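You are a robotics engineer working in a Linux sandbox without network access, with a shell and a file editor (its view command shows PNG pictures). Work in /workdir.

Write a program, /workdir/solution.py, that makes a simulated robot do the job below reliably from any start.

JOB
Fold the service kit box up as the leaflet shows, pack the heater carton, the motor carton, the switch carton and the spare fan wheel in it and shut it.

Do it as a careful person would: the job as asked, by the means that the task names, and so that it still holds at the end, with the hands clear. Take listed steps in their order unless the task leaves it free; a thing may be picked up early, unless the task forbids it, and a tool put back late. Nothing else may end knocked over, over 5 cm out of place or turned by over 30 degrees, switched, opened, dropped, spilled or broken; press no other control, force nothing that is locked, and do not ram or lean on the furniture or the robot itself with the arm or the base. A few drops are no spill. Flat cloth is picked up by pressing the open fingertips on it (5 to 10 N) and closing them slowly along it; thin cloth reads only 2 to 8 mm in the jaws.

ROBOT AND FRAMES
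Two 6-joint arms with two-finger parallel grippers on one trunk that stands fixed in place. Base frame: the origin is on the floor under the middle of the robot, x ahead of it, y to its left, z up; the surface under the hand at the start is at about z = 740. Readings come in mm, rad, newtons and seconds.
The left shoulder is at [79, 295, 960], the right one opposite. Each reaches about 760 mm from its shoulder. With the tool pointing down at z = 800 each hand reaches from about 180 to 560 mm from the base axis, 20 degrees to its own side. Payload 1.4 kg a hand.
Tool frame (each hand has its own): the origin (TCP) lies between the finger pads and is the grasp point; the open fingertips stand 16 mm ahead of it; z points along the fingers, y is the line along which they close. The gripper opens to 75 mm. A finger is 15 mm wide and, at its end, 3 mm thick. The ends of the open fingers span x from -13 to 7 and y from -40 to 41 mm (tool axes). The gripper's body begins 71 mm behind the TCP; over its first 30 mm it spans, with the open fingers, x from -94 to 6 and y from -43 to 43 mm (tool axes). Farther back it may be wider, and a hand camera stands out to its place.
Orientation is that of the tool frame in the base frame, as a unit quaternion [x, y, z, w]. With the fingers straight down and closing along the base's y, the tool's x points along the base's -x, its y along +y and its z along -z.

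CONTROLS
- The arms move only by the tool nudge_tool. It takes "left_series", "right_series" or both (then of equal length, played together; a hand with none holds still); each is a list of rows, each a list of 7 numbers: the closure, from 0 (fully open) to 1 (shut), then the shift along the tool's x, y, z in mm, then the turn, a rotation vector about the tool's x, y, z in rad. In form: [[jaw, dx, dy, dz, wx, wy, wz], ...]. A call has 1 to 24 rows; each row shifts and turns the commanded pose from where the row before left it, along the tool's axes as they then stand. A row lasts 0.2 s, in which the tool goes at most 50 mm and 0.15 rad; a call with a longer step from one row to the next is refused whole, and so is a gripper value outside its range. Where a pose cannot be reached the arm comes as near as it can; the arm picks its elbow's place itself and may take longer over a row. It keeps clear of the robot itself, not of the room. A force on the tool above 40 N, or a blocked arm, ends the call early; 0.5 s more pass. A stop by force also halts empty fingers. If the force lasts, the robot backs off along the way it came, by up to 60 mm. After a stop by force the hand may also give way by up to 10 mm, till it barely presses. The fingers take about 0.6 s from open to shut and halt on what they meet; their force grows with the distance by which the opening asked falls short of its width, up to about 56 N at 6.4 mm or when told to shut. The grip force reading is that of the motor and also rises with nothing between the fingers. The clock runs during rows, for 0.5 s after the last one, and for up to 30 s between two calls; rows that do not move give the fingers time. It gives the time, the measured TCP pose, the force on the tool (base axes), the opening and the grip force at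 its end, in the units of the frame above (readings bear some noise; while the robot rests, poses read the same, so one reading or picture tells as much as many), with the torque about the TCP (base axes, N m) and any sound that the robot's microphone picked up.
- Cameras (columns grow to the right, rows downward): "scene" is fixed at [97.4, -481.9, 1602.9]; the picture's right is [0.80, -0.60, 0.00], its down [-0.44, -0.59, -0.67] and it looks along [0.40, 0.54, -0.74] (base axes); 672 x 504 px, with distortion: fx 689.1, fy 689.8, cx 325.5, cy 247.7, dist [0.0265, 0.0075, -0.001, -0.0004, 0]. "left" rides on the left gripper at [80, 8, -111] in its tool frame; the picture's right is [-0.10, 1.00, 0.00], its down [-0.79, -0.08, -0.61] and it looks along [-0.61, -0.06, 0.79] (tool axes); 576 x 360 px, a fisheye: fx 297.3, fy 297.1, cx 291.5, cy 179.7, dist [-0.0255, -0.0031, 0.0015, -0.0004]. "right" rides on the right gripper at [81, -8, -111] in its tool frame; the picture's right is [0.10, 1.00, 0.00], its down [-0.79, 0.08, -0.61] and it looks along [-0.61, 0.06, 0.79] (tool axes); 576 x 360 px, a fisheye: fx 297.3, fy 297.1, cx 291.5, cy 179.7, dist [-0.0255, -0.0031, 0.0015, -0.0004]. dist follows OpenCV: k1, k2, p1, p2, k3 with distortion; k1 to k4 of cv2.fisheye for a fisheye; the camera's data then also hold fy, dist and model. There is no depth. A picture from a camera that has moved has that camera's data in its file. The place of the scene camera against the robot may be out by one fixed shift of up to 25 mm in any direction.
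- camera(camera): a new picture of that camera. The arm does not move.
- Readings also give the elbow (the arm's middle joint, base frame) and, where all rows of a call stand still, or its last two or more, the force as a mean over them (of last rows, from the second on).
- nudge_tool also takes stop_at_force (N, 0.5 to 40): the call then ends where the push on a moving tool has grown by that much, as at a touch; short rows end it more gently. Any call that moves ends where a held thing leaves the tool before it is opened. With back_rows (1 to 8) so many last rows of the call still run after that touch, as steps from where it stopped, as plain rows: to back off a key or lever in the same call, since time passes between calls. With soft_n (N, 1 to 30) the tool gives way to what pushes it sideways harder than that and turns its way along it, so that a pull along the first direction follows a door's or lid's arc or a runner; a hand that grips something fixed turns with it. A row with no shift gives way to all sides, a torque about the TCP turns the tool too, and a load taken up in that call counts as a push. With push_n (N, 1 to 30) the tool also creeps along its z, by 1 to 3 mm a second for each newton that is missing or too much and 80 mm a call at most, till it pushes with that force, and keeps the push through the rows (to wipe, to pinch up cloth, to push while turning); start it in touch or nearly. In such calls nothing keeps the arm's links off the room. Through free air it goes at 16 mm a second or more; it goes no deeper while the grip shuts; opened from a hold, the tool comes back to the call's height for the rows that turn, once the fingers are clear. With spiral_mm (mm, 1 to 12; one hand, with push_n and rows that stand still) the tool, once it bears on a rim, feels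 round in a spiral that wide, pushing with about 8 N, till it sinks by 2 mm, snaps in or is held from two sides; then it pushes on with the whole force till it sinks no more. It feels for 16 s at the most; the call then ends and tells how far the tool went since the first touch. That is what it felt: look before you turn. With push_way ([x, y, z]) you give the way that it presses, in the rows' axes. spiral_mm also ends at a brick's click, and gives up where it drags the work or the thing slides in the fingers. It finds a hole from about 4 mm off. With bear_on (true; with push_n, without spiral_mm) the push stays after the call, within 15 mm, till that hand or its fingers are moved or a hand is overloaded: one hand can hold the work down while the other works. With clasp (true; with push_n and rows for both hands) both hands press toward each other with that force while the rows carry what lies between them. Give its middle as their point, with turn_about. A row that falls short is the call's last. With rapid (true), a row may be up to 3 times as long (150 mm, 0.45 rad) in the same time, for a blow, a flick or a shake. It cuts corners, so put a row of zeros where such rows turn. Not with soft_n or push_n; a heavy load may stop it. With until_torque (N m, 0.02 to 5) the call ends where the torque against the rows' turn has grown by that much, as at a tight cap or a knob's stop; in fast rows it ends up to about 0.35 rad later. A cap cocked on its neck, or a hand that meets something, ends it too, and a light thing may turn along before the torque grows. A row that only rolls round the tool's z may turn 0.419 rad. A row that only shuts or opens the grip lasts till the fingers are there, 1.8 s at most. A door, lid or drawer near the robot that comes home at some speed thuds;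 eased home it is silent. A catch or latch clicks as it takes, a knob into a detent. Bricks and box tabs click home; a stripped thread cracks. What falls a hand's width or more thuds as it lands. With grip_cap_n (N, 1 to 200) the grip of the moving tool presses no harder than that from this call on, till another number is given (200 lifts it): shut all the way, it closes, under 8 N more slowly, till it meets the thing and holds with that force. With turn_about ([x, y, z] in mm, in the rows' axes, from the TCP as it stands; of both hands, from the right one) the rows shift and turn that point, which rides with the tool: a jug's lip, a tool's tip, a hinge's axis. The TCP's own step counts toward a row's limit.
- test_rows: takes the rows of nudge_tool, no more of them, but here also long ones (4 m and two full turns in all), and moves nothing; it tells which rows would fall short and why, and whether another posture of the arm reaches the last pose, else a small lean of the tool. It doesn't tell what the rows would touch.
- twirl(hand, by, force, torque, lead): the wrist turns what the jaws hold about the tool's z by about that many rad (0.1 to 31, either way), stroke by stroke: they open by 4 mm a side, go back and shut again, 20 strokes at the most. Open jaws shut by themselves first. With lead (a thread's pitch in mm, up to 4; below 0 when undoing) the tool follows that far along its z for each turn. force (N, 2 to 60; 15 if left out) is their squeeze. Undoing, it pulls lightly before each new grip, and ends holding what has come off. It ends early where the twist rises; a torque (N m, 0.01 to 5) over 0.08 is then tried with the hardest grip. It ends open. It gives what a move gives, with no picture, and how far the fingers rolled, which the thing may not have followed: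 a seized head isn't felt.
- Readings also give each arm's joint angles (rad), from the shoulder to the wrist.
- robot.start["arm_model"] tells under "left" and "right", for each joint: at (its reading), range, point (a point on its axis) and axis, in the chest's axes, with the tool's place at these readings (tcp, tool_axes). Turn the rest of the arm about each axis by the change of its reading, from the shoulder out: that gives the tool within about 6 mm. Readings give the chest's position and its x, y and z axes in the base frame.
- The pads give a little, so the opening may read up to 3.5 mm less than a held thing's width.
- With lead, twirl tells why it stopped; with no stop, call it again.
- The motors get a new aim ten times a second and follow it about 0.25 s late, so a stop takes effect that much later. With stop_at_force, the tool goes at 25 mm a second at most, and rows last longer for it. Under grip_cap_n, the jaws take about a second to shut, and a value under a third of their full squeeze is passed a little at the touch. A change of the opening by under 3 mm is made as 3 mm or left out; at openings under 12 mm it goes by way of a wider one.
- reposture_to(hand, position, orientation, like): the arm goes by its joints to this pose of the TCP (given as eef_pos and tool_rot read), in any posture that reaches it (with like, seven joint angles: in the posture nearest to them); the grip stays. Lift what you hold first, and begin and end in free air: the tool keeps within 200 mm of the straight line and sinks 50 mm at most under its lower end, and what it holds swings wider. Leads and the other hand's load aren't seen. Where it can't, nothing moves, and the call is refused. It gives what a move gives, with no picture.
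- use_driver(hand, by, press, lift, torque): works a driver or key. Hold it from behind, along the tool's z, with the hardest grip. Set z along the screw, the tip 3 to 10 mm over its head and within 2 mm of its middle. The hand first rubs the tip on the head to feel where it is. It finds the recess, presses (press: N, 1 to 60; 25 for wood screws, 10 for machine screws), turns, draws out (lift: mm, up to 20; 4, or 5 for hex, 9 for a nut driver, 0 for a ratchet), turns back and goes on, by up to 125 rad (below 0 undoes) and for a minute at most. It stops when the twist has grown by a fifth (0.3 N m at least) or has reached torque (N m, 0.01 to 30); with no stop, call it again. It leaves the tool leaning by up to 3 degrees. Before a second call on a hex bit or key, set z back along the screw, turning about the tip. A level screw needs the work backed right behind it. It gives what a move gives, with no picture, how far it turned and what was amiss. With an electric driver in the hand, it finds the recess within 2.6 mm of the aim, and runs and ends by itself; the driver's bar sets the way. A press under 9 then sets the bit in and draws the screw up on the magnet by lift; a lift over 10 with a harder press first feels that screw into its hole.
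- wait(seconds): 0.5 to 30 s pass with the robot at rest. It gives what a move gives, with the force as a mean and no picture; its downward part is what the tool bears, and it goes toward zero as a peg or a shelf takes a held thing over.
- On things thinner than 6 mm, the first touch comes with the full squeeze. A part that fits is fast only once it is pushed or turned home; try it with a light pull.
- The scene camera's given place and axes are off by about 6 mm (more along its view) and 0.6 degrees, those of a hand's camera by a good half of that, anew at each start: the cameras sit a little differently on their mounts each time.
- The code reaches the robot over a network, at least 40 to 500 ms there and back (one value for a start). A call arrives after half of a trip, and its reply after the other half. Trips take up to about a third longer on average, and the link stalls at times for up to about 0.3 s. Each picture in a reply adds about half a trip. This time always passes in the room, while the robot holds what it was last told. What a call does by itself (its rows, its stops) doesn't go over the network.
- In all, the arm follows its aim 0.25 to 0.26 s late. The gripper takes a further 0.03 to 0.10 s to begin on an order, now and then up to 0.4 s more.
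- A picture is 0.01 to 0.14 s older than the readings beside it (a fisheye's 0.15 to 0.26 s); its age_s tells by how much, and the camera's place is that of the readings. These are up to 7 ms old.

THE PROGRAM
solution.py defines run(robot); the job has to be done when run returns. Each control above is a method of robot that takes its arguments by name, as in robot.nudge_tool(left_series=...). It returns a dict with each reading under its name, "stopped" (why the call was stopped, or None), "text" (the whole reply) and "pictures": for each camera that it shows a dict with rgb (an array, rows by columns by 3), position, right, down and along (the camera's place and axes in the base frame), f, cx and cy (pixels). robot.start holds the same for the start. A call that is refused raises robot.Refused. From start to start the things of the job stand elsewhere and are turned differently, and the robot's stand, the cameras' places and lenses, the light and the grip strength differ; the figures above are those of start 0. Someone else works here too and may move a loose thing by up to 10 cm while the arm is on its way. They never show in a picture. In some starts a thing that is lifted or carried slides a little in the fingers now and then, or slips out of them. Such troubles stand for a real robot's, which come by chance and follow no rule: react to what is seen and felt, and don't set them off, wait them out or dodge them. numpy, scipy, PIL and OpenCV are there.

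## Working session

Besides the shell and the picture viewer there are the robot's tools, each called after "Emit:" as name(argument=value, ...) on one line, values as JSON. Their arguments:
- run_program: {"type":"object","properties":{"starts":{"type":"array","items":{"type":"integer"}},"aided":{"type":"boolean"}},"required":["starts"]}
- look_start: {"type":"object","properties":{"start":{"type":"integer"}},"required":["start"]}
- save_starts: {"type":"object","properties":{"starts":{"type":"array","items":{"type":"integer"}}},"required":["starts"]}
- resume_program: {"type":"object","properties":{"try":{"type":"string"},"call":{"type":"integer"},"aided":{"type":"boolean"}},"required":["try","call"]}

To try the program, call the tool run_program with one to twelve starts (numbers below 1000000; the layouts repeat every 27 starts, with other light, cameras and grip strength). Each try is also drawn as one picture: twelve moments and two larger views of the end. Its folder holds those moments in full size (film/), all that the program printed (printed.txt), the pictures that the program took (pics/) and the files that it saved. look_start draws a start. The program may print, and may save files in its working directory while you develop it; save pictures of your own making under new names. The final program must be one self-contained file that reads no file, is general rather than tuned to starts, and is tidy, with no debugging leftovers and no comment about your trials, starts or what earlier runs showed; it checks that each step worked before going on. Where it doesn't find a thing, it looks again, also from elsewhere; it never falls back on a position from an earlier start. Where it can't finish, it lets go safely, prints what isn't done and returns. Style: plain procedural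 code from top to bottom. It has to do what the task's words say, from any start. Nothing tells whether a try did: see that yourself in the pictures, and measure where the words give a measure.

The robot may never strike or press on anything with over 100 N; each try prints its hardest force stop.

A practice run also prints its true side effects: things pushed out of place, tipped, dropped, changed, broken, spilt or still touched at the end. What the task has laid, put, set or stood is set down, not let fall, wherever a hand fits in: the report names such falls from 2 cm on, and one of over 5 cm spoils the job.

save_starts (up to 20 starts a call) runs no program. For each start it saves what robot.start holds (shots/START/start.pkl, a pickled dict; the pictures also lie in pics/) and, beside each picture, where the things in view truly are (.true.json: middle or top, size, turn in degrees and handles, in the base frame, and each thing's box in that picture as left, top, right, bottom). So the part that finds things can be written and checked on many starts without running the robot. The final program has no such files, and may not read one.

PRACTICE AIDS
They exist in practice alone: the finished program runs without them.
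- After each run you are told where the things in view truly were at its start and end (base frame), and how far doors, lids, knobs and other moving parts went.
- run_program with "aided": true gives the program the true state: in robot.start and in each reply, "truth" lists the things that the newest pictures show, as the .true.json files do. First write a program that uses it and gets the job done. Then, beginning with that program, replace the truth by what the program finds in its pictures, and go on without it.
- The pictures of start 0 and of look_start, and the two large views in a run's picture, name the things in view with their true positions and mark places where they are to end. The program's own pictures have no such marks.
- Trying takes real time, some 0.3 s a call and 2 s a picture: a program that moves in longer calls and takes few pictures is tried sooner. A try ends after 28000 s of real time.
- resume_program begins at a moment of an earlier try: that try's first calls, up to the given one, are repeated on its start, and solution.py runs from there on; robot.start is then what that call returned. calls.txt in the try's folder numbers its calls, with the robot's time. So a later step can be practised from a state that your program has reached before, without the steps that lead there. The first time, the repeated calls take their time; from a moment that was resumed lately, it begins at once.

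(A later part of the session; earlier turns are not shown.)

```bash
cd /workdir; cat src/b_box.py src/c_motion.py
```

```text
# ---------------------------------------------------------------- the box and the parts

Panel = namedtuple('Panel', 'parent hinge out length outline')
CARD = 3.
ENDS = {'near': 1, 'far': -1}


def blank_model():
    """The panels as they lie in the flat blank; each one folds up about its hinge."""
    panels = {}

    def add(name, parent, hinge, out, corners):
        outline = cv2.convexHull(np.float32(corners))[:, 0].astype(float)
        length = ((outline - hinge) @ out[:2]).max()
        panels[name] = Panel(parent, np.array([*hinge, CARD / 2]), out, length, outline)

    for name, parent, start, end, widths in (
            ('floor', None, -69, 69, (86.5, 86.5)), ('front', 'floor', -69, -118, (87.5, 87.5)),
            ('top', 'front', -118, -125, (82.5, 82.5)), ('inner', 'top', -125, -170, (82, 80)),
            ('back', 'floor', 69, 118, (85.5, 85.5)), ('lid', 'back', 118, 246, (82, 82)),
            ('flap', 'lid', 246, 286, (77, 65.5))):
        corners = [(sign * x, y) for x, y in zip(widths, (start, end)) for sign in (1, -1)]
        add(name, parent, (0, start), EY * np.sign(end - start), corners)
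    for end, sign in ENDS.items():
        for name, parent, hinge, out, corners in (
                ('side', 'floor', (86.5, 0), EX, [(86.5, -65.5), (135, -65.5), (135, 65.5), (86.5, 65.5)]),
                ('front ear', end + ' side', (106.5, -65.5), -EY,
                 [(89, -124), (123, -124), (133.5, -103), (133.5, -65.5), (89, -65.5)]),
                ('back ear', end + ' side', (106.5, 65.5), EY,
                 [(89, 65.5), (133.5, 65.5), (133.5, 101), (123, 122), (89, 122)]),
                ('wing', 'lid', (82, 196), EX,
                 [(82, 124), (91, 127), (101, 135), (112, 150), (122, 169), (122, 224), (82, 239)])):
            add(f'{end} {name}', parent, np.multiply(hinge, (sign, 1)), out * (sign, 1, 1),
                np.multiply(corners, (sign, 1)))
    return panels


PANELS = blank_model()
SIDES, FRONT_EARS, BACK_EARS, WINGS = ([f'{end} {name}' for end in ENDS]
                                       for name in ('side', 'front ear', 'back ear', 'wing'))
LOCKED = {'front': 89, 'top': 86, 'inner': 94, **dict.fromkeys(SIDES + FRONT_EARS, 90)}  # by the front wall's tabs
# In the order of packing: size, place in the box (x, y, turn), and colour by log(red/green) and log(green/blue).
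Part = namedtuple('Part', 'size place colour')
WHEEL = 'spare fan wheel'
PARTS = {'heater carton': Part((100, 34, 26), (-46, 8, 90), lambda warm, yellow: (warm - yellow / 2 > .2) & (yellow > .08)),
         'motor carton': Part((58, 32, 26), (18, 32, 0), lambda warm, yellow: (warm < -.1) & (yellow < -.12)),
         'switch carton': Part((48, 28, 22), (-2, -20, 90), lambda warm, yellow: (warm > .15) & (yellow < -.12)),
         WHEEL: Part((42, 42, 16), (42, -20, 0), lambda warm, yellow: (abs(warm - .05) < .15) & (abs(yellow - .1) < .2))}


def hinge_axis(name):
    return cross(PANELS[name].out, UP)


def folded(angles):
    """Rotation and shift that take each panel from the flat blank to its place at these hinge angles."""
    places = {'floor': (np.eye(3), np.zeros(3))}
    for name, panel in PANELS.items():
        if panel.parent:
            axes, shift = places[panel.parent]
            R = turn(hinge_axis(name), angles[name])
            places[name] = axes @ R, shift + axes @ (panel.hinge - R @ panel.hinge)
    return places


def bent(changes):
    return {**S.angles, **changes}


def box_frame(pose=None):
    """Origin and axes of the box frame; a pose is x, y and the heading of the lid."""
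    x, y, heading = S.pose if pose is None else pose
    return np.array([x, y, TABLE]), turn(UP, heading - 90) * (S.mirror, 1, 1)


def moved_with_box(pose, before):
    """The pose of a part in the tray, from its pose when the box stood at `before`."""
    origin, axes = box_frame(before)
    return np.r_[in_box((pose[:3] - origin) @ axes, axes).p, pose[3] + S.pose[2] - before[2]]


def card_gap(points, ignore=()):
    origin, axes = box_frame()
    points = (points - origin) @ axes
    gap = 40.
    for name, (R, shift) in folded(S.angles).items():
        near = (points - shift) @ R - UP * CARD / 2
        near = near[abs(near[:, 2]) < gap]
        if name not in ignore and len(near):
            gap = min(gap, np.hypot(outside(near[:, :2], PANELS[name].outline), near[:, 2]).min() - CARD / 2)
    return gap


def part_points(name, pose):
    """Points all over a part; its pose is x, y, the height of its foot and its heading."""
    size = np.array(S.sizes[name])
    grid = np.array(list(itertools.product(*(np.linspace(-1, 1, length // 15 + 2) for length in size))))
    if name == WHEEL:
        grid[:, :2] /= np.maximum(1, np.hypot(*grid[:, :2].T))[:, None]
    return (grid + UP) * size / 2 @ turn(UP, pose[3]).T + pose[:3]


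def part_gap(points, ignore=()):
    gap = 40.
    for name, pose in S.parts.items():
        if name not in ignore:
            half = np.array(S.sizes[name]) / 2
            beyond = abs((points - pose[:3]) @ turn(UP, pose[3]) - UP * half[2]) - half
            gap = min(gap, np.linalg.norm(np.maximum(beyond, 0), axis=1).min())
    return gap


# ---------------------------------------------------------------- moving

# A pose of the fingertips with an opening (None keeps it) and a force that the hand is to exert at a point.
Aim = namedtuple('Aim', 'p R width force at', defaults=(None, None, None))
Option = namedtuple('Option', 'score hand aims shape')


def other(hand):
    return HANDS[hand == 'left']


def call(control, **arguments):
    try:
        reply = getattr(S.robot, control)(**arguments)
    except S.robot.Refused as refusal:
        raise Trouble(f'{control} was refused: {refusal}')
    if control not in ('camera', 'test_rows'):
        S.reply = reply
        S.clicked |= 'click' in reply['text']
    return reply


def reading(hand):
    R = Rotation.from_quat(S.reply[hand + '_tool_rot']).as_matrix()
    return S.reply[hand + '_eef_pos'] + TIP * R[:, 2], R


def opening(hand):
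    return S.reply[hand + '_opening']


def corrected(hand, q, errors=None):
    """Where the hand truly is at these joint readings, given the errors of the joints and of the shoulder's place."""
    errors = S.errors[hand] if errors is None else errors
    p, R = forward(hand, q + errors[:6] + sag(q))[:2]
    return Aim(p + errors[6:], R)


def actual(hand):
    return corrected(hand, inverse(hand, *reading(hand))[0])


def joints(hand, aim):
    q = inverse(hand, aim.p - S.errors[hand][6:], aim.R)[0] - S.errors[hand][:6]
    return q - sag(q)


def command(hand, aim):
    """The pose to ask for: the soft joints have to be led beyond the aim to exert its force."""
    q = joints(hand, aim)
    if aim.force is not None:
        axes, places = forward(hand, q + S.errors[hand][:6])[2:]
        lever = (aim.p if aim.at is None else aim.at) - S.errors[hand][6:] - places
        q = q + np.cross(axes, lever / 1000) @ aim.force / STIFFNESS
    return forward(hand, q)[:2]


def in_box(p, R, width=None, force=None, at=None, pose=None):
    origin, axes = box_frame(pose)
    return Aim(origin + axes @ p, axes @ R * (1, S.mirror, 1), width,
               None if force is None else axes @ force, None if at is None else origin + axes @ at)


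def to_box(aim):
    origin, axes = box_frame()
    return Aim((aim.p - origin) @ axes, axes.T @ aim.R * (1, S.mirror, 1), aim.width,
               None if aim.force is None else aim.force @ axes)


def clear_of(aim, up=0, back=0, width=None):
    """An aim without its force, raised and drawn back along the fingers."""
    return Aim(aim.p + UP * up - back * aim.R[:, 2], aim.R, aim.width if width is None else width)


def row(start, end, jaw):
    (p, R), (p_end, R_end) = start, end
    shift = p_end - TIP * R_end[:, 2] - p + TIP * R[:, 2]
    return [float(value) for value in (jaw, *(shift @ R), *turn_vector(R.T @ R_end))]


def move(paths, step=25, spin=.12, again=2, resumes=8, **options):
    """Lead the hands together through their aims, by at most `step` mm and `spin` rad a row.
    It tilts aims that prove out of reach, and goes on after a stop that only card slipping off a finger has caused."""
    poses = {hand: [S.sent[hand]] for hand in paths}
    jaws = {hand: [S.jaws[hand]] for hand in paths}
    heading_for = []
    for index in range(max(map(len, paths.values()))):
        legs, count = {}, 1
        for hand, aims in paths.items():
            S.aim[hand] = aim = aims[min(index, len(aims) - 1)]
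            (p, R), (p_end, R_end), jaw = poses[hand][-1], command(hand, aim), jaws[hand][-1]
            jaw_end = jaw if aim.width is None else np.clip(1 - aim.width / 75, 0, 1)
            legs[hand] = p, R, jaw, p_end - p, turn_vector(R.T @ R_end), jaw_end - jaw
            count = max(count, np.linalg.norm(p_end - p) / step, np.linalg.norm(legs[hand][4]) / spin)
        for share in np.linspace(0, 1, int(np.ceil(count)) + 1)[1:]:
            heading_for.append(index)
            for hand, (p, R, jaw, shift, twist, closing) in legs.items():
                poses[hand].append((p + shift * share, R @ rotation(twist * share)))
                jaws[hand].append(np.clip(jaw + closing * share, 0, 1))
    rows = {hand: list(map(row, poses[hand], poses[hand][1:], jaws[hand][1:])) for hand in paths}
    for first in range(0, len(heading_for), 24):
        reply = call('nudge_tool', **{hand + '_series': rows[hand][first:first + 24] for hand in paths}, **options)
        ended = re.search(r'(?:stopped in|as the arm can:) row (\d+)', reply['stopped'] or reply['text'])
        last = min(len(heading_for), first + (int(ended[1]) if ended else 24))
        for hand in paths:
            S.sent[hand], S.jaws[hand] = poses[hand][last], jaws[hand][last]
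        rest = {hand: aims[min(heading_for[last - 1], len(aims) - 1):] for hand, aims in paths.items()}
        if reply['stopped']:
            S.sent = {hand: reading(hand) for hand in HANDS}
            if resumes and not S.carried and 'left the tool' in reply['stopped']:
                rest = {hand: rest.get(hand, []) + [S.aim[hand]] for hand in HANDS}
                return move(rest, step, spin, again, resumes - 1, **options)
            S.aim = {hand: actual(hand)._replace(width=opening(hand)) for hand in HANDS}
            raise Trouble(reply['stopped'])
        if 'out of reach' in reply['text']:
            for hand in paths:
                if f'{hand} hand out of reach' in reply['text']:
                    S.sent[hand], S.aim[hand] = reading(hand), actual(hand)._replace(width=opening(hand))
                    rest[hand] = [eased(hand, aim, .16 - .05 * again) for aim in rest[hand]]
            if again:
                return move(rest, step, spin, again - 1, resumes, **options)
            raise Trouble('a pose was out of reach')


def go(hand, aims, **options):
    move({hand: aims}, **options)


def follow(hand, aims, lead=0, gain=.8, **options):
    """Go through the aims with a lead that makes up for the arm's lag; gives the lead for what follows."""
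    go(hand, [aim._replace(p=aim.p + lead) for aim in aims], **options)
    lead = lead + gain * (aims[-1].p - actual(hand).p)
    return lead * min(1, 35 / np.linalg.norm(lead))


def trace(hand, aims, lead=0, **options):
    for aim in aims:
        lead = follow(hand, [aim], lead, **options)
    return lead


def set_jaws(hand, width, rows=3, **options):
    go(hand, [S.aim[hand]._replace(width=width)] * rows, **options)


def freedom(hand, aim):
    """How freely the arm takes an aim, in rad or in units of 100 mm; below zero it cannot."""
    sent = command(hand, aim)
    margins = [(hand_points(aim.p, aim.R, aim.width or 0)[HAND[:, 2] < -61, 2].min() - TABLE) / 100,
               inverse(hand, aim.p - S.errors[hand][6:], aim.R)[1] / 100]
    if aim.force is not None:
        margins += [1.25 - np.linalg.norm(sent[0] - aim.p) / 100,
                    3 * (.36 - np.linalg.norm(turn_vector(sent[1] @ aim.R.T)))]
    for p, R in [sent] + [aim[:2]] * (aim.force is not None):
        q, stretch = inverse(hand, p, R)
        points = hand_points(p, R, 40)
        trunk = np.interp(points[:, 2], [850, 930], [178, 150]) - 25 * (HAND[:, 0] > 55)
        margins += [(q - LOW).min(), (HIGH - q).min(), stretch / 100, (points[:, 0] - trunk).min() / 150,
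                    (forward(hand, q)[3][3:, 0].min() - 165) / 200]
    return min(margins)


def eased(hand, aim, margin):
    """The aim, tilted about the fingertips as little as it takes to give the arm that much freedom."""
    tilted = (aim._replace(R=turn(sign * axis, angle) @ aim.R)
              for angle in range(0, 25, 3) for axis in np.eye(3) for sign in (1, -1))
    return max(tilted, key=lambda pose: min(margin, freedom(hand, pose)))


def ranked(candidates, ignore=(), depth=0, gap=None):
    """Options, best first, from (hand, aims, penalty, shape). The hand has to clear the parts, and with `gap`
    also the card from `depth` behind the fingertips on, but for what `ignore` names."""
    options = []
    for hand, aims, penalty, shape in candidates:
        least = .3
        for aim in aims:
            least = min(least, freedom(hand, aim)) if least > 0 else least
        if least > 0:
            options.append(Option(least - penalty, hand, aims, shape))

    def fits(option):
        points = np.array([hand_points(aim.p, aim.R, aim.width or 0) for aim in option.aims])
        return part_gap(points.reshape(-1, 3), ignore) > 3 and (
            gap is None or card_gap(points[:, HAND[:, 2] <= -depth].reshape(-1, 3), ignore) > gap)

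    return list(itertools.islice(filter(fits, sorted(options, key=lambda option: -option.score)), 250))


def passable(*options):
    """Ask the robot whether it can play these options one after the other."""
    rows, last = {hand: [] for hand in HANDS}, dict(S.sent)
    for _, hand, aims, _ in options:
        start, end = joints(hand, S.aim[hand]), joints(hand, aims[0])
        for aim in [corrected(hand, start + (end - start) * share) for share in (.33, .66)] + list(aims):
            rows[hand].append(row(last[hand], command(hand, aim), .5))
            rows[other(hand)].append([.5] + [0.] * 6)
            last[hand] = command(hand, aim)
    return 'fall short' not in call('test_rows', **{hand + '_series': rows[hand] for hand in HANDS})['text']


def choose(options, skip=0):
    """The best option that the robot can play; `skip` passes over those that have been tried."""
    playable = list(itertools.islice(filter(passable, options[:20]), skip + 1))
    if not playable:
        raise Trouble('no arm gets there')
    return playable[-1]


def arm_gap(hand, aim):
    return apart(arm_balls(hand, aim.p, aim.R), arm_balls(other(hand), *actual(other(hand))[:2]))


def room(hand, aim):
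    """Clearance of a hand, and of what it carries, from the card, the parts, the table and the other arm."""
    points = hand_points(aim.p, aim.R, aim.width)
    if S.carried and S.carried[0] == hand:
        points = np.vstack([points, aim.p + S.carried[1] @ aim.R.T])
    return min(card_gap(points), part_gap(points), points[:, 2].min() - TABLE, arm_gap(hand, aim) - 10,
               20 + 200 * freedom(hand, aim))


def travel(hand, aim, step=40):
    """Swing through free air to an aim, by a higher way if the direct one is not clear."""
    def raised(pose, height):
        return np.clip(joints(hand, clear_of(pose, height)), LOW + .1, HIGH - .1)

    start = S.aim[hand]
    width = 75 * (1 - S.jaws[hand]) if aim.width is None else aim.width
    routes = [[]] + [[raised(start, height), raised(aim, height)] for height in (40, 90, 150)]
    routes += [[raised(start, height), joints(hand, home(hand)), raised(aim, height)] for height in (60, 130)]
    wanted = min(22, room(hand, clear_of(start, width=width)), room(hand, clear_of(aim, width=width))) - 3
    paths = []
    for route in routes:
        route = [joints(hand, start)] + route + [joints(hand, aim)]
        path = [corrected(hand, q)._replace(width=width) for a, b in zip(route, route[1:])
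                for q in np.linspace(a, b, int(abs(b - a).max() / .1) + 2)[1:]]
        paths.append((min(room(hand, pose) for pose in path), path))
        if paths[-1][0] >= wanted:
            break
    go(hand, max(paths, key=lambda entry: entry[0])[1], step=step, spin=.145)


def home(hand):
    """Beside the box and well above it, with the camera on it."""
    return Aim(np.array([330., 280 * SIDE[hand], 945]), turn(EX, -35 * SIDE[hand]) @ frame(-UP, -EX), 75)


def settle(hand):
    """Name the commanded pose outright, as the relative steps add up small errors."""
    p, R = S.sent[hand]
    call('reposture_to', hand=hand, position=(p - TIP * R[:, 2]).tolist(),
         orientation=Rotation.from_matrix(R).as_quat().tolist())


def go_home(hand):
    if np.linalg.norm(S.aim[hand].p - home(hand).p) > 1:
        S.errors[hand] = S.usual_errors[hand]
        travel(hand, home(hand)._replace(width=None))
        set_jaws(hand, 75, grip_cap_n=200)
        settle(hand)


def pointing(hand, p, lean, side=0, roll=0):
    """Fingers down at p, leaning away from the shoulder and to the side, and rolled."""
    out = unit((p - shoulder(hand)) * (1, 1, 0))
    return frame(out * np.tan(np.radians(lean)) + cross(UP, out) * np.tan(np.radians(side)) - UP, turn(UP, roll) @ -out)
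```

```bash
cd /workdir; cat src/e_fold.py
```

```text
# ---------------------------------------------------------------- trying, checking and trying again

def withdraw(hand):
    """Let go of whatever the hand holds or presses and go home."""
    if S.carried and S.carried[0] == hand:
        set_down(hand)
    if np.linalg.norm(S.aim[hand].p - home(hand).p) > 1:
        here = actual(hand)._replace(width=opening(hand) + 20 * (opening(hand) > .8))
        go(hand, [here, here, eased(hand, clear_of(here, 55, 25), .08)], step=12)
        go_home(hand)


def back_off():
    for hand in 2 * sorted(HANDS, key=lambda hand: -actual(hand).p[2]):
        try:
            withdraw(hand)
        except Trouble as trouble:
            print(f'The {hand} hand is hindered: {trouble}')


def insist(task, done, act, tries=4, anyway=False):
    """Act until the task is seen to be done, and with `anyway` at least once. `act` is told how often it was tried."""
    for tried in range(tries):
        if not anyway and done():
            return
        try:
            act(tried)
            anyway = False
        except Trouble as trouble:
            print(f'Could not {task} this time: {trouble}')
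            back_off()
            if S.sightings:
                review(PANELS)
    if not done():
        raise GiveUp(task)


def work_on_box(task, done, act, tries=4, anyway=False, end=0):
    """Insist on a task at the working place. After a miss, an `end` of the box is brought toward easy reach."""
    def attempt(tried):
        if S.place is not None:
            centre_box(np.add(S.place, (14 * end * (tried > 0), 0, 0)), 9 if tried else 24)
        act(tried)

    insist(task, done, attempt, tries, anyway)


def fold_to(name, least, how, wanted=0):
    """Work on a panel until it stays at `least`, or at a little less after each further try.
    One try is made in any case if it falls short of `wanted`."""
    limits = itertools.chain([least], itertools.count(least, -2))
    work_on_box(f'fold the {name}', lambda: S.angles[name] >= next(limits), lambda tried: how(name, tried),
                anyway=S.angles[name] < wanted, end=np.sign(PANELS[name].hinge[0]))
    S.creased[name] = least


# ---------------------------------------------------------------- holding the blank down and moving it

def hold_aim(hand, spot, shape, press=None, lift=0):
    p = in_box([*spot, CARD], np.eye(3)).p
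    R = pointing(hand, p, *shape)
    return Aim(p + UP * (lift + 4 * np.hypot(*R[:2, 2])), R, 0, press and press * unit(.2 * R[:, 2] - UP))


def swept(option):
    aims = [clear_of(aim) for aim in option.aims] + [aim for aim in option.aims if aim.force is not None]
    return np.vstack([arm_balls(option.hand, *command(option.hand, aim)) for aim in aims])


def with_hold(options, spots, skip=0):
    """Choose one of the options, and press the blank down with the other hand where it is not in the way."""
    lying = [name for name, (R, _) in folded(S.angles).items() if R[2, 2] > cos(12)]
    shapes = list(itertools.product((10, 25, 40), (-40, -20, 0, 20, 40), (0, -55, 55, -105, 105)))
    holds, pairs = {}, []
    for hand in {other(work.hand) for work in options[:30]}:
        found = ranked(((hand, [hold_aim(hand, spot, shape, lift=75), hold_aim(hand, spot, shape, 20)],
                         (shape[0] + abs(shape[1])) / 900 + rank / 200, (spot, shape))
                        for rank, spot in enumerate(spots) for shape in shapes), lying, gap=8)
        holds[hand] = [(hold, swept(hold._replace(aims=hold.aims[1:]))) for hold in found]
    for work in options[:30]:
        balls, scored = swept(work), []
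        for hold, held in holds[other(work.hand)]:
            gap = min(70, apart(balls, held))
            score = min(work.score, hold.score, (gap - 15) / 100) + .2 * (work.score + hold.score + gap / 300)
            scored.append((score, hold, work))
        pairs += sorted(scored, key=lambda pair: -pair[0])[:1]
    pairs.sort(key=lambda pair: -pair[0])
    playable = list(itertools.islice((pair[1:] for pair in pairs[:15] if passable(*pair[1:])), skip + 1))
    if not playable:
        raise Trouble('the two arms do not get there together')
    hold, work = playable[-1]
    travel(hold.hand, hold.aims[0])
    go(hold.hand, [hold_aim(hold.hand, *hold.shape, lift=12)])
    go(hold.hand, [hold_aim(hold.hand, *hold.shape), hold.aims[1]], step=5)
    return work


def finish(hand, unsure=()):
    """Take the working hand and then the holding hand away, and see how the box stands."""
    go_home(hand)
    holder = other(hand)
    if S.aim[holder].force is not None:
        go(holder, [clear_of(S.aim[holder]), clear_of(S.aim[holder], 75)], step=15)
    review(unsure)


def upright(name, lean, flip):
    """Fingers down and closing across the hinge of a panel, leaning along that hinge."""
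    return turn(PANELS[name].out, lean) @ frame(-UP, flip * hinge_axis(name))


def on_hinge(name, offset):
    return PANELS[name].hinge + offset * abs(hinge_axis(name))


def wall_aim(pose, angle, name, offset, R, width, lift=0):
    """Fingers astride a side; they go deeper while it is still free to lean out and slip from them."""
    p = on_hinge(name, offset) + 30 * cos(angle) * PANELS[name].out + UP * (lift + (30 if S.latched else 18))
    return in_box(p, R, width, pose=pose)


def offset_to(goal):
    return np.r_[goal[:2] - S.pose[:2], wrap(goal[2] - S.pose[2])]


def shift_box(goal, tried):
    """Take the box by a standing side and slide it to the goal, or as far toward it as the arm allows."""
    walls, width = [name for name in SIDES if S.angles[name] > 45], 32 if S.latched else 56
    shapes = [(name, offset, upright(name, lean, flip), abs(lean) / 300) for name in walls
              for offset in (-20, 20) for lean in (-20, 0, 20) for flip in (1, -1)]

    def plan(share, name, *grip):
        start = wall_aim(S.pose, S.angles[name], name, *grip, width)
        end = wall_aim(S.pose + share * offset_to(goal), 90, name, *grip, width, 3)
        return [clear_of(start, back=65), start, end, clear_of(end, back=65)]

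    _, hand, aims, (share, *grip) = choose(ranked(
        (hand, plan(share, *shape[:3]), shape[3] + (1 - share) / 2, (share, *shape[:3]))
        for hand in HANDS for shape in shapes for share in (1, .6, .3)), tried // 2)
    travel(hand, aims[0])
    look(hand)
    aims, way = plan(share, *grip), share * offset_to(goal)
    go(hand, aims[:2], step=12)
    set_jaws(hand, 0, grip_cap_n=200)
    if not 1 < opening(hand) < 8:
        raise Trouble('the side is not between the fingers')
    go(hand, [wall_aim(S.pose + way * k, 90, *grip, 0, 3) for k in np.linspace(0, 1, 5)[1:]], step=12, spin=.08)
    end = aims[2]._replace(width=0)
    go(hand, [end._replace(p=end.p + (end.p - actual(hand).p) * (.8, .8, 0))])
    S.pose = S.pose + way
    set_jaws(hand, width)
    go(hand, aims[3:], step=12)
    finish(hand, walls)


# Where both arms reach the box well: how far ahead, how far away from the lid hand, and how far the lid is turned to it.
FOLDING, TIPPING, SHUTTING = (400, 35, 82), (408, 30, 82), (400, 45, 92)


def work_pose(place):
    return np.multiply(place, (1., S.mirror, -S.mirror))


def centre_box(place, tolerance):
    goal, tolerances = work_pose(place), itertools.count(tolerance, 3)
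    insist('bring the box in front of the robot', lambda: abs(offset_to(goal) * (1, 1, 3)).max() < next(tolerances),
           lambda tried: shift_box(goal, tried), 6)


def work_at(place, tolerance):
    S.place = place
    centre_box(place, tolerance)


# ---------------------------------------------------------------- raising a panel from the table

def scoop_aim(name, offset, R, inside, tilt, span, press=0, lift=0, width=None, share=0, pull=0):
    """One fingertip on the card, `inside` from the crease, the other `span` farther out; tilted about the first."""
    out, T = PANELS[name].out, turn(hinge_axis(name), tilt)
    inner = on_hinge(name, offset) + UP * (CARD / 2 + lift + 6 * abs(R[2, 0])) - out * inside
    R = T @ R
    force = press * unit(.45 * R[:, 2] * (tilt > 10) - UP) - pull * out if press else None
    return in_box(inner + T @ out * span / 2, R, span if width is None else width, force, inner + T @ out * span * share)


def scoop_options(name, offsets, hands, tilts=(48, 42, 36)):
    length, candidates = PANELS[name].length, []
    for hand, offset, lean, flip, tilt in itertools.product(hands, offsets, range(-30, 31, 6), (1, -1), tilts):
        shape = name, offset, upright(name, lean, flip)
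        aims = [scoop_aim(*shape, 10, 0, length + 17, lift=70), scoop_aim(*shape, 0, -3, length, 20),
                scoop_aim(*shape, 0, tilt, length, 16)]
        candidates.append((hand, aims, abs(lean) / 400 + (48 - tilt) / 120, (shape, tilt)))
    return ranked(candidates, [name], depth=41, gap=6)


def ratchet(option, goal, strokes=8):
    """Pinch a panel between its crease and its edge and tilt it up, stroke by stroke, until it stays at `goal`.
    From so near, the fingers tell better than the camera how far it has come."""
    hand, (shape, tilt) = option.hand, option.shape
    name, length = shape[0], PANELS[shape[0]].length

    def aim(*place, **more):
        return scoop_aim(*shape, *place, **more)

    travel(hand, option.aims[0])
    look(hand)
    go(hand, [aim(10, 0, length + 17, lift=20)], step=15)
    angle = max(0, S.angles[name])
    for _ in range(strokes):
        span = length * cos(angle + 3) + CARD * sin(angle)
        go(hand, [aim(8, -3, span + 17, lift=8), aim(8, -3, span + 17), aim(8, -3, span + 17, 20, share=.35)], step=5)
        if angle < 10:
            width, pull = length - 5, 5
            go(hand, [aim(8 - 2 * k, -3, length + 8 - 2 * k, 20, width=length + 9 - 2.8 * k, share=.35)
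                      for k in range(5)], step=2, grip_cap_n=200)
        else:
            width, pull = 0, 0
            go(hand, [aim(2, -3, span + 2, 19, width=0, share=.2)] * 6, step=4, grip_cap_n=15)
            span = opening(hand)
        go(hand, [aim(0, 6, span, 20, width=width, pull=pull), aim(0, .55 * tilt, span, 19, width=width, pull=pull),
                  aim(0, tilt, span, 16, width=width)], step=4, spin=.045)
        span = opening(hand)
        if span < 1.5 or S.reply[hand + '_finger_force'] < 3.5:
            angle += 2  # the edge has slipped from the finger
        else:
            angle = 62 if span < 20 else .68 * (tilt + angle) - 10.5
        wide = min(length + 17, span + 45)
        go(hand, [aim(0, tilt - 20, span, 8, width=width), aim(0, tilt - 20, span, 2, width=span + 4),
                  aim(5, tilt - 22, wide, lift=6), aim(8, 0, wide, lift=14)], step=8, spin=.07)
        S.angles[name] = angle
        if angle >= goal:
            break
        look(hand)
    go(hand, [clear_of(S.aim[hand], 65)], step=15)
    finish(hand, [name])


# ---------------------------------------------------------------- pushing a raised panel over

def crease_torque(name, angle):
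    """What it takes to bend a crease that far, in N mm."""
    length = np.ptp(PANELS[name].outline @ hinge_axis(name)[:2])
    return 2.3 * length * np.radians(min(angle, .35 * angle + 10.4))


def push_aim(name, angles, spot, R, push=0, gap=0, fingers=SHUT_FINGERS):
    """Shut fingers against the outer face of a panel, with their tips at the blank's point `spot`."""
    axes, shift = folded(bent(angles))[name]
    points = np.array([*spot[:2], 0]) + fingers @ R.T @ axes
    points = points[outside(points[:, :2], PANELS[name].outline) < .5]
    touch = points[points[:, 2].argmax()]
    p = np.maximum(shift + axes @ [*spot[:2], -touch[2] - gap], (-np.inf, -np.inf, CARD))
    return in_box(p, R, 0, axes[:, 2] * push if push else None, shift + axes @ [*touch[:2], 0])


def one_finger(R, direction):
    """The shut fingers' surface without the back of the finger that lies toward `direction`."""
    keep = SHUT_FINGERS[:, 1] * (R[:, 1] @ direction) < 0
    return SHUT_FINGERS * np.c_[np.ones(len(keep)), keep, np.ones(len(keep))]


def push_shapes(spot, facing, weight):
    """Ways for either hand to point down at a spot: hand, tool axes, penalty. Tool x should lie toward `facing`."""
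    p = in_box(spot, np.eye(3)).p
    for hand, lean, side, roll in itertools.product(HANDS, (0, 12, 24), (-15, 0, 15), (0, -50, 50, -100, 100)):
        R = to_box(Aim(p, pointing(hand, p, lean, side, roll))).R
        yield hand, R, (lean + abs(side)) / 200 + weight * (1 - R[:, 0] @ facing)


def push(plan, shapes, spots, tried, expected, steady=False, **clearance):
    """Hold the blank at one of `spots` and play a plan, which gives the ways in, along and out for a shape.
    Then see whether the hinges stand at the `expected` angles."""
    def outline(shape):
        way_in, arc, way_out = plan(*shape)
        return [*way_in[:2], arc[0], arc[len(arc) * 5 // 9], arc[-1], way_out[0]]

    options = ranked(((hand, outline(shape), penalty, shape) for hand, shape, penalty in shapes), **clearance)
    _, hand, aims, shape = with_hold(options, spots, tried)
    travel(hand, aims[0])
    look(hand)
    way_in, arc, way_out = plan(*shape)
    go(hand, way_in, step=12)
    lead = 0
    for first in range(0, len(arc), 2):
        lead = follow(hand, arc[first:first + 2], lead * steady, step=8, spin=.08)
    follow(hand, arc[-1:], lead * steady, step=8)
    go(hand, way_out, step=12)
    S.angles.update(expected)
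    finish(hand, list(expected))


def crease_side(name, tried):
    """Push a side far over, so that it springs back to nearly upright."""
    panel, far = PANELS[name], 132
    radius = panel.length - 16

    def plan(offset, R, weight):
        def aim(angle, *load):
            return push_aim(name, {name: angle}, on_hinge(name, offset) + panel.out * radius, R, *load)

        start = S.angles[name]
        arc = [aim(angle, .6 * crease_torque(name, angle) / np.interp(angle, [90, 115], [panel.length, radius])
                   * min(1, (angle - start) / (.35 * angle + 10.4)))
               for angle in np.linspace(start, far, int((far - start) / 12) + 2)]
        press = aim(150, 1)._replace(force=box_frame()[1] @ (-.2 * panel.out - UP) * weight)
        way_out = [press] * 6 + [aim(132, 4), aim(110, 1.5, 2), aim(88, 0, 12), clear_of(aim(88, 0, 12), 60)]
        return [clear_of(aim(start, 0, 12), 70), aim(start, 0, 12)], arc, way_out

    shapes = [(hand, (offset, R, weight), penalty + (22 - weight) / 50) for offset in (-35, 0, 35) for weight in (22, 17)
              for hand, R, penalty in push_shapes(on_hinge(name, offset), -panel.out, .1)]
    across = -panel.out[0]
    spots = [(45 * across, 0), (45 * across, 45), (45 * across, -45), (30 * across, 93), (30 * across, -93)]
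    push(plan, shapes, spots, tried, {name: 75}, steady=True)


def nudge_side(name, tried):
    """Stand a side upright again after the work on its ears has let it sag."""
    spot = on_hinge(name, -35) + PANELS[name].out * 32

    def plan(R):
        start, end = (push_aim(name, {name: angle}, spot, R, 0, 12) for angle in (S.angles[name], 78))
        return [clear_of(start, 70), start], [push_aim(name, {name: 92}, spot, R, 3)], [end, clear_of(end, 70)]

    shapes = [(hand, (R,), penalty) for hand, R, penalty in push_shapes(spot, UP, 0)]
    push(plan, shapes, [(0, 25), (-30, 25), (30, 25), (0, 60), (0, 93)], 0, {name: S.angles[name] + 5})


def fold_ear(name, tried, far=145):
    """Swing an ear round, well past the right angle."""
    panel = PANELS[name]
    side = panel.parent

    def plan(R):
        def aim(angle, *load):
            give = np.interp(angle, [0, 30, 90, 150], [0, 6, 0, -6]) * (S.angles['front'] < 60)
            return push_aim(name, {name: angle, side: S.angles[side] + give}, panel.hinge + panel.out * 42, R, *load)

        start = S.angles[name]
        arc = [aim(angle, crease_torque(name, angle) / 42) for angle in np.linspace(start, far, int((far - start) / 15) + 2)]
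        way_out = [aim(far - 25), aim(far - 50, 0, 2), aim(80, 0, 8)]
        return [clear_of(aim(start, 0, 10), 75), aim(start, 0, 10)], arc, way_out + [clear_of(way_out[-1], 70)]

    corner = np.sign(panel.hinge) * (86.5, 65.5, 0)
    shapes = [(hand, (R,), penalty) for hand, R, penalty in push_shapes(corner, -np.sign(corner) * (.2, 1, 0), .15)]
    away = -panel.out[1]
    spots = [(0, 35 * away), (45, 35 * away), (-45, 35 * away), (0, 0)]
    if away > 0 or S.angles['front'] < 20:
        spots.insert(0, (0, 93 * away))
    push(plan, shapes, spots, tried, {name: 82, side: S.angles[side]})


def iron_wing(name, tried):
    """Lay a wing flat on the lid, so that it springs back to just over upright and slips into the tray."""
    panel, far = PANELS[name], 178
    axis = hinge_axis(name)

    def plan(offset, side, roll, most):
        start = S.angles[name]

        def aim(angle, load=0, gap=0, back=0):
            lean = np.interp(angle, [70, 110, 150], [-5, most / 3, most] if abs(roll) < 50 else [10, .6 * most, most])
            R = turn(axis, lean) @ turn(panel.out, side) @ turn(UP, roll) @ frame(-UP, panel.out)
            radius = np.interp(angle, [70, 150, 178], [15, 17, 23])
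            force = (crease_torque(name, angle) / np.interp(angle, [140, far], [panel.length, radius])
                     * min(1, (angle - start) / (.4 * angle + 8.4)))
            return push_aim(name, {name: angle, 'back': back, 'lid': 0}, on_hinge(name, offset) + panel.out * radius,
                            R, force * load, gap)

        first, last = aim(start, 0, 12, S.angles['back']), aim(95, 0, 14, 8)
        return ([clear_of(first, 65), first, aim(start, back=S.angles['back'] / 2), aim(start)],
                [aim(angle, 1) for angle in np.linspace(start, far, 9)],
                [aim(155, .5), aim(135, .3, 1), aim(115, .1, 4), last, clear_of(last, 60)])

    rolls = [(roll, most, abs(roll) / 300 + (32 - most) / 150) for roll in (-30, 0, 30) for most in (32, 24)]
    rolls += [(roll, most, .03 + (50 - most) / 150) for roll in (-105, -90, 90, 105) for most in (50, 44)]
    shapes = [(S.lid_hand, (offset, side, roll, most), abs(side) / 200 + penalty)
              for offset in (0, 14) for side in (-20, -10, 0, 10, 20) for roll, most, penalty in rolls]
    push(plan, shapes, TRAY_SPOTS, tried, {name: 92, 'flap': S.angles['flap']}, ignore=(name, 'lid'), gap=5)


TRAY_SPOTS = [(0, -35), (-40, -35), (40, -35)]


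# ---------------------------------------------------------------- the front wall

SQUEEZES = 6, 6, 5, 4, 3, 7, 3, 0, 5, 0
ROLL_X = 58  # where along the wall the fingers work, so that the gripper's body comes to lie over the other tab
ROLL_SPOTS = [(0, 25), (0, 10), (-30, 25), (30, 25), (-30, 45), (0, 45)]

# Angles of the front wall, its top strip and the inner wall; the fingertip's reach along the inner wall; the tilt of
# the hand; its force inward and downward; and how far outside the front wall the other fingertip is, once it is open.
RAISE_WAY = ((4, 3, 40, 14, 45, 1, 0), (15, 5, 42, 15, 45, 1.4, -.7), (35, 8, 46, 18, 45, 2.9, .3),
             (55, 9, 48, 21, 45, 3.4, 1.8), (68, 11, 52, 24, 50, 2.6, 2.7, 8))
OVER_WAY = ((83, 9, 50, 36, 50, 3, 1.7, 0), (84, 11, 64, 37, 37, 2.2, 2.5, 0), (85, 12, 80, 36, 22, 1.4, 4.5, 0))
PRESS_WAY = ((86, 10, 92, 36, 12, 1, 8, 1), (87, 10, 98, 36, 8, 0, 14, 1), (88, 10, 104, 36, 4, 0, 20, 2),
             (89, 12, 111, 37, 0, 0, 23, 2), (89, 14, 118, 37, 0, 0, 26, 2))
BARRED_ABOVE = 70, 60, 47, 43, 36  # a fingertip still higher than this after each press is held up by the ears


def roll_aim(R0, front, top, inner, reach, tilt, inward=0, down=0, gap=None):
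    T, width = turn(EX, tilt), 0
    p = to_box(push_aim('inner', {'front': front, 'top': top, 'inner': inner}, (ROLL_X, -125 - reach), T @ R0,
                        fingers=SHUT_FINGERS if gap is None else one_finger(R0, -EY))).p
    if gap is not None:
        normal = np.array([0, sin(front), cos(front)])
        width = ((p - PANELS['front'].hinge) @ normal + CARD / 2 + gap) / (T @ EY @ normal)
    return in_box(p - T @ EY * width / 2, T @ R0, width, inward * EY - down * UP, p)


def tip_inner_wall(hand, R0, lead, shift):
    """Press the inner wall down over the ears. They bar its way unless the front wall is just short of upright."""
    def aim(way):
        aim = roll_aim(R0, *way)
        return aim._replace(p=aim.p + box_frame()[1] @ EY * shift)

    lead = trace(hand, [aim(way) for way in OVER_WAY for _ in range(2)], lead, step=6, spin=.08)
    for way, barred in zip(PRESS_WAY, BARRED_ABOVE):
        lead = follow(hand, [aim(way)] * 4, lead * (1, 1, 0), step=4, spin=.06)
        height = actual(hand).p[2] - TABLE
        if not 36 < height < barred:
            break
    if height < 15:  # the fingertip has slid off the wall's edge, which would now brace against it
        go(hand, [aim((89, 20, 118, 37, 0, 0, 2, 2))] * 4, step=4)
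    return height <= 36


def heel_aim(lean, height, width, press=0):
    """Fingers astride the doubled wall, leaning so far that the heel of the gripper bears on its top."""
    R, p = upright('inner', lean, -1), np.array([ROLL_X, -65, height])
    return in_box(p, R, width, -UP * press if press else None, p + R @ [-90, 0, -87])


def unroll_front_wall(tried):
    """Draw the front wall out flat again: once it has been rolled up in vain, it would jam on the ears."""
    def plan(R):
        way = [in_box([0, y, z], R, 0) for y, z in ((-30, 44), (-80, 44), (-100, 40), (-118, 32), (-138, 25), (-150, 14))]
        flat = in_box([0, -156, CARD], R, 0, -10 * UP)
        return [clear_of(way[0], 70), way[0]], way[1:] + [flat], [clear_of(flat), clear_of(flat, 80)]

    shapes = [(other(S.lid_hand), (turn(EX, tilt) @ upright('inner', lean, flip),), abs(lean) / 200 + tilt / 300)
              for tilt in (0, 15) for lean in (-20, -10, 0, 10, 20) for flip in (1, -1)]
    push(plan, shapes, ROLL_SPOTS, tried, {'front': 15, 'top': 5, 'inner': 25}, steady=True)


def roll_front_wall(tried):
    """Stand the front wall up, roll its inner half over the ears and press until the tabs click into the slots."""
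    hand, R0 = other(S.lid_hand), upright('inner', 16, -1)

    def plan():
        front, top, inner = (S.angles[name] for name in ('front', 'top', 'inner'))
        touch = roll_aim(R0, front, top, min(inner, 18 + front), np.interp(front, [0, 40], [34, 18]), 45)
        start = in_box(to_box(touch).p - 18 * EY, to_box(touch).R, 0)
        return [clear_of(start, 60), start, touch] + [roll_aim(R0, *way) for way in RAISE_WAY if way[0] > 1.2 * front]

    work_on_box('draw the front wall out', lambda: sum(S.angles[name] for name in ('front', 'top', 'inner')) < 125,
                unroll_front_wall)
    outline = plan()[:2] + [roll_aim(R0, *way) for way in (RAISE_WAY[0], RAISE_WAY[3], OVER_WAY[0], PRESS_WAY[-1])]
    with_hold([Option(.2, hand, outline + [heel_aim(27, 17, 13, 27)], None)], ROLL_SPOTS)
    travel(hand, outline[0])
    look(hand)
    go(hand, plan()[:2], step=8)
    lead = trace(hand, plan()[2:], gain=.7, step=6, spin=.08, grip_cap_n=200)
    S.angles.update(front=50, top=12, inner=50)  # where the wall springs back to if it does not lock
    if not any(tip_inner_wall(hand, R0, lead / 2, shift) for shift in (0, 3.5, -3.5, 7)):
        raise Trouble('the inner wall does not give way')
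    go(hand, [roll_aim(R0, 90, 25, 133, 38, 0, 0, 6, 1)._replace(width=0)] * 7, step=4, spin=.06)
    S.angles.update(top=40, inner=70)
    if not 5 < opening(hand) < 20:
        raise Trouble('the inner wall did not come down')
    go(hand, [heel_aim(16, 22, 13)] * 3 + [heel_aim(27, 22, 13)] * 3, step=4, spin=.06)
    S.clicked = False
    for press in (14, 26):
        go(hand, [heel_aim(27, 17, 13, press)] * 5, step=4, spin=.06)
    for squeeze in SQUEEZES:  # a squeeze brings the tabs over their slots, and they drop in as it ends
        S.latched = S.clicked
        for width in (8 if S.latched else squeeze, 13):
            go(hand, [heel_aim(27, 17, width, 27)] * 5, step=4, spin=.06)
        if S.latched:
            break
    S.latched = S.clicked
    go(hand, [heel_aim(27, 23, 13), heel_aim(27, 23, 30), eased(hand, clear_of(heel_aim(16, 23, 30), 55, 15), .08)], step=8)
    S.angles.update(LOCKED if S.latched else {})
    finish(hand, ['front', 'top', 'inner'] + SIDES + FRONT_EARS)


# ---------------------------------------------------------------- the back wall

def tip_aim(offset, R0, angle, width, press=0):
    """The fingers round the front wall of the tray, which is tipped by `angle` about the back wall's crease."""
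    T, crease = turn(EX, -angle), on_hinge('back', offset)
    return in_box(crease + T @ [0, -134.5, 24], T @ R0, width, -UP * press if press else None, crease)


def crease_back_wall(tried):
    """Fold the back wall by tipping the tray up onto it and down again, with the table holding the lid."""
    shapes = [(offset, upright('inner', lean, flip), abs(lean) / 500)
              for offset in (0, -45, 45) for lean in range(-32, 33, 8) for flip in (1, -1)]
    candidates = [(S.lid_hand, [clear_of(tip_aim(offset, R0, 0, 36), back=60), tip_aim(offset, R0, 0, 36),
                                tip_aim(offset, R0, 45, 9, 8), tip_aim(offset, R0, 88, 9, 8)],
                   penalty + abs(offset) / 1000, (offset, R0)) for offset, R0, penalty in shapes]
    _, hand, aims, grip = choose(ranked(candidates, ['front', 'top', 'inner'] + FRONT_EARS, gap=6), tried)
    travel(hand, aims[0])
    look(hand)
    go(hand, [tip_aim(*grip, 0, 36)], step=12)
    set_jaws(hand, 0, 6, grip_cap_n=22)
    if not 5 < opening(hand) < 16:
        raise Trouble('the front wall is not between the fingers')
    go(hand, [tip_aim(*grip, angle, 0, min(8, angle / 4)) for angle in (*range(11, 89, 11), 88)], step=12, spin=.09)
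    go(hand, [tip_aim(*grip, angle, 0, 3) for angle in (*range(77, -1, -11), 0)], step=12, spin=.09)
    go(hand, [tip_aim(*grip, 0, width) for width in (0, 20, 36)] + [clear_of(tip_aim(*grip, 0, 36), back=60)], step=12)
    S.angles['back'] = 35
    finish(hand, ['back'])


def flatten_lid(tried):
    """Press the lid down onto the table again, where its wings and its flap can be pinched up."""
    def plan(R):
        def aim(back, press=0, lift=0):
            axes, shift = folded(bent({'back': back, 'lid': 0}))['lid']
            return in_box(shift + axes @ [0, 140, CARD + lift], R, 0, -axes[:, 2] * press if press else None)

        start = S.angles['back']
        arc = [aim(start * k, press) for k, press in ((.7, 2), (.4, 4), (.1, 6), (0, 14))]
        return [clear_of(aim(start, 0, 15), 70), aim(start, 0, 15)], arc, [aim(0), clear_of(aim(0), 80)]

    shapes = [(hand, (R,), penalty) for hand, R, penalty in push_shapes(np.array([0, 140, 0]), UP, 0)
              if hand == S.lid_hand]
    push(plan, shapes, TRAY_SPOTS, tried, {'back': 10}, ignore=('lid', 'back'), gap=8)
```

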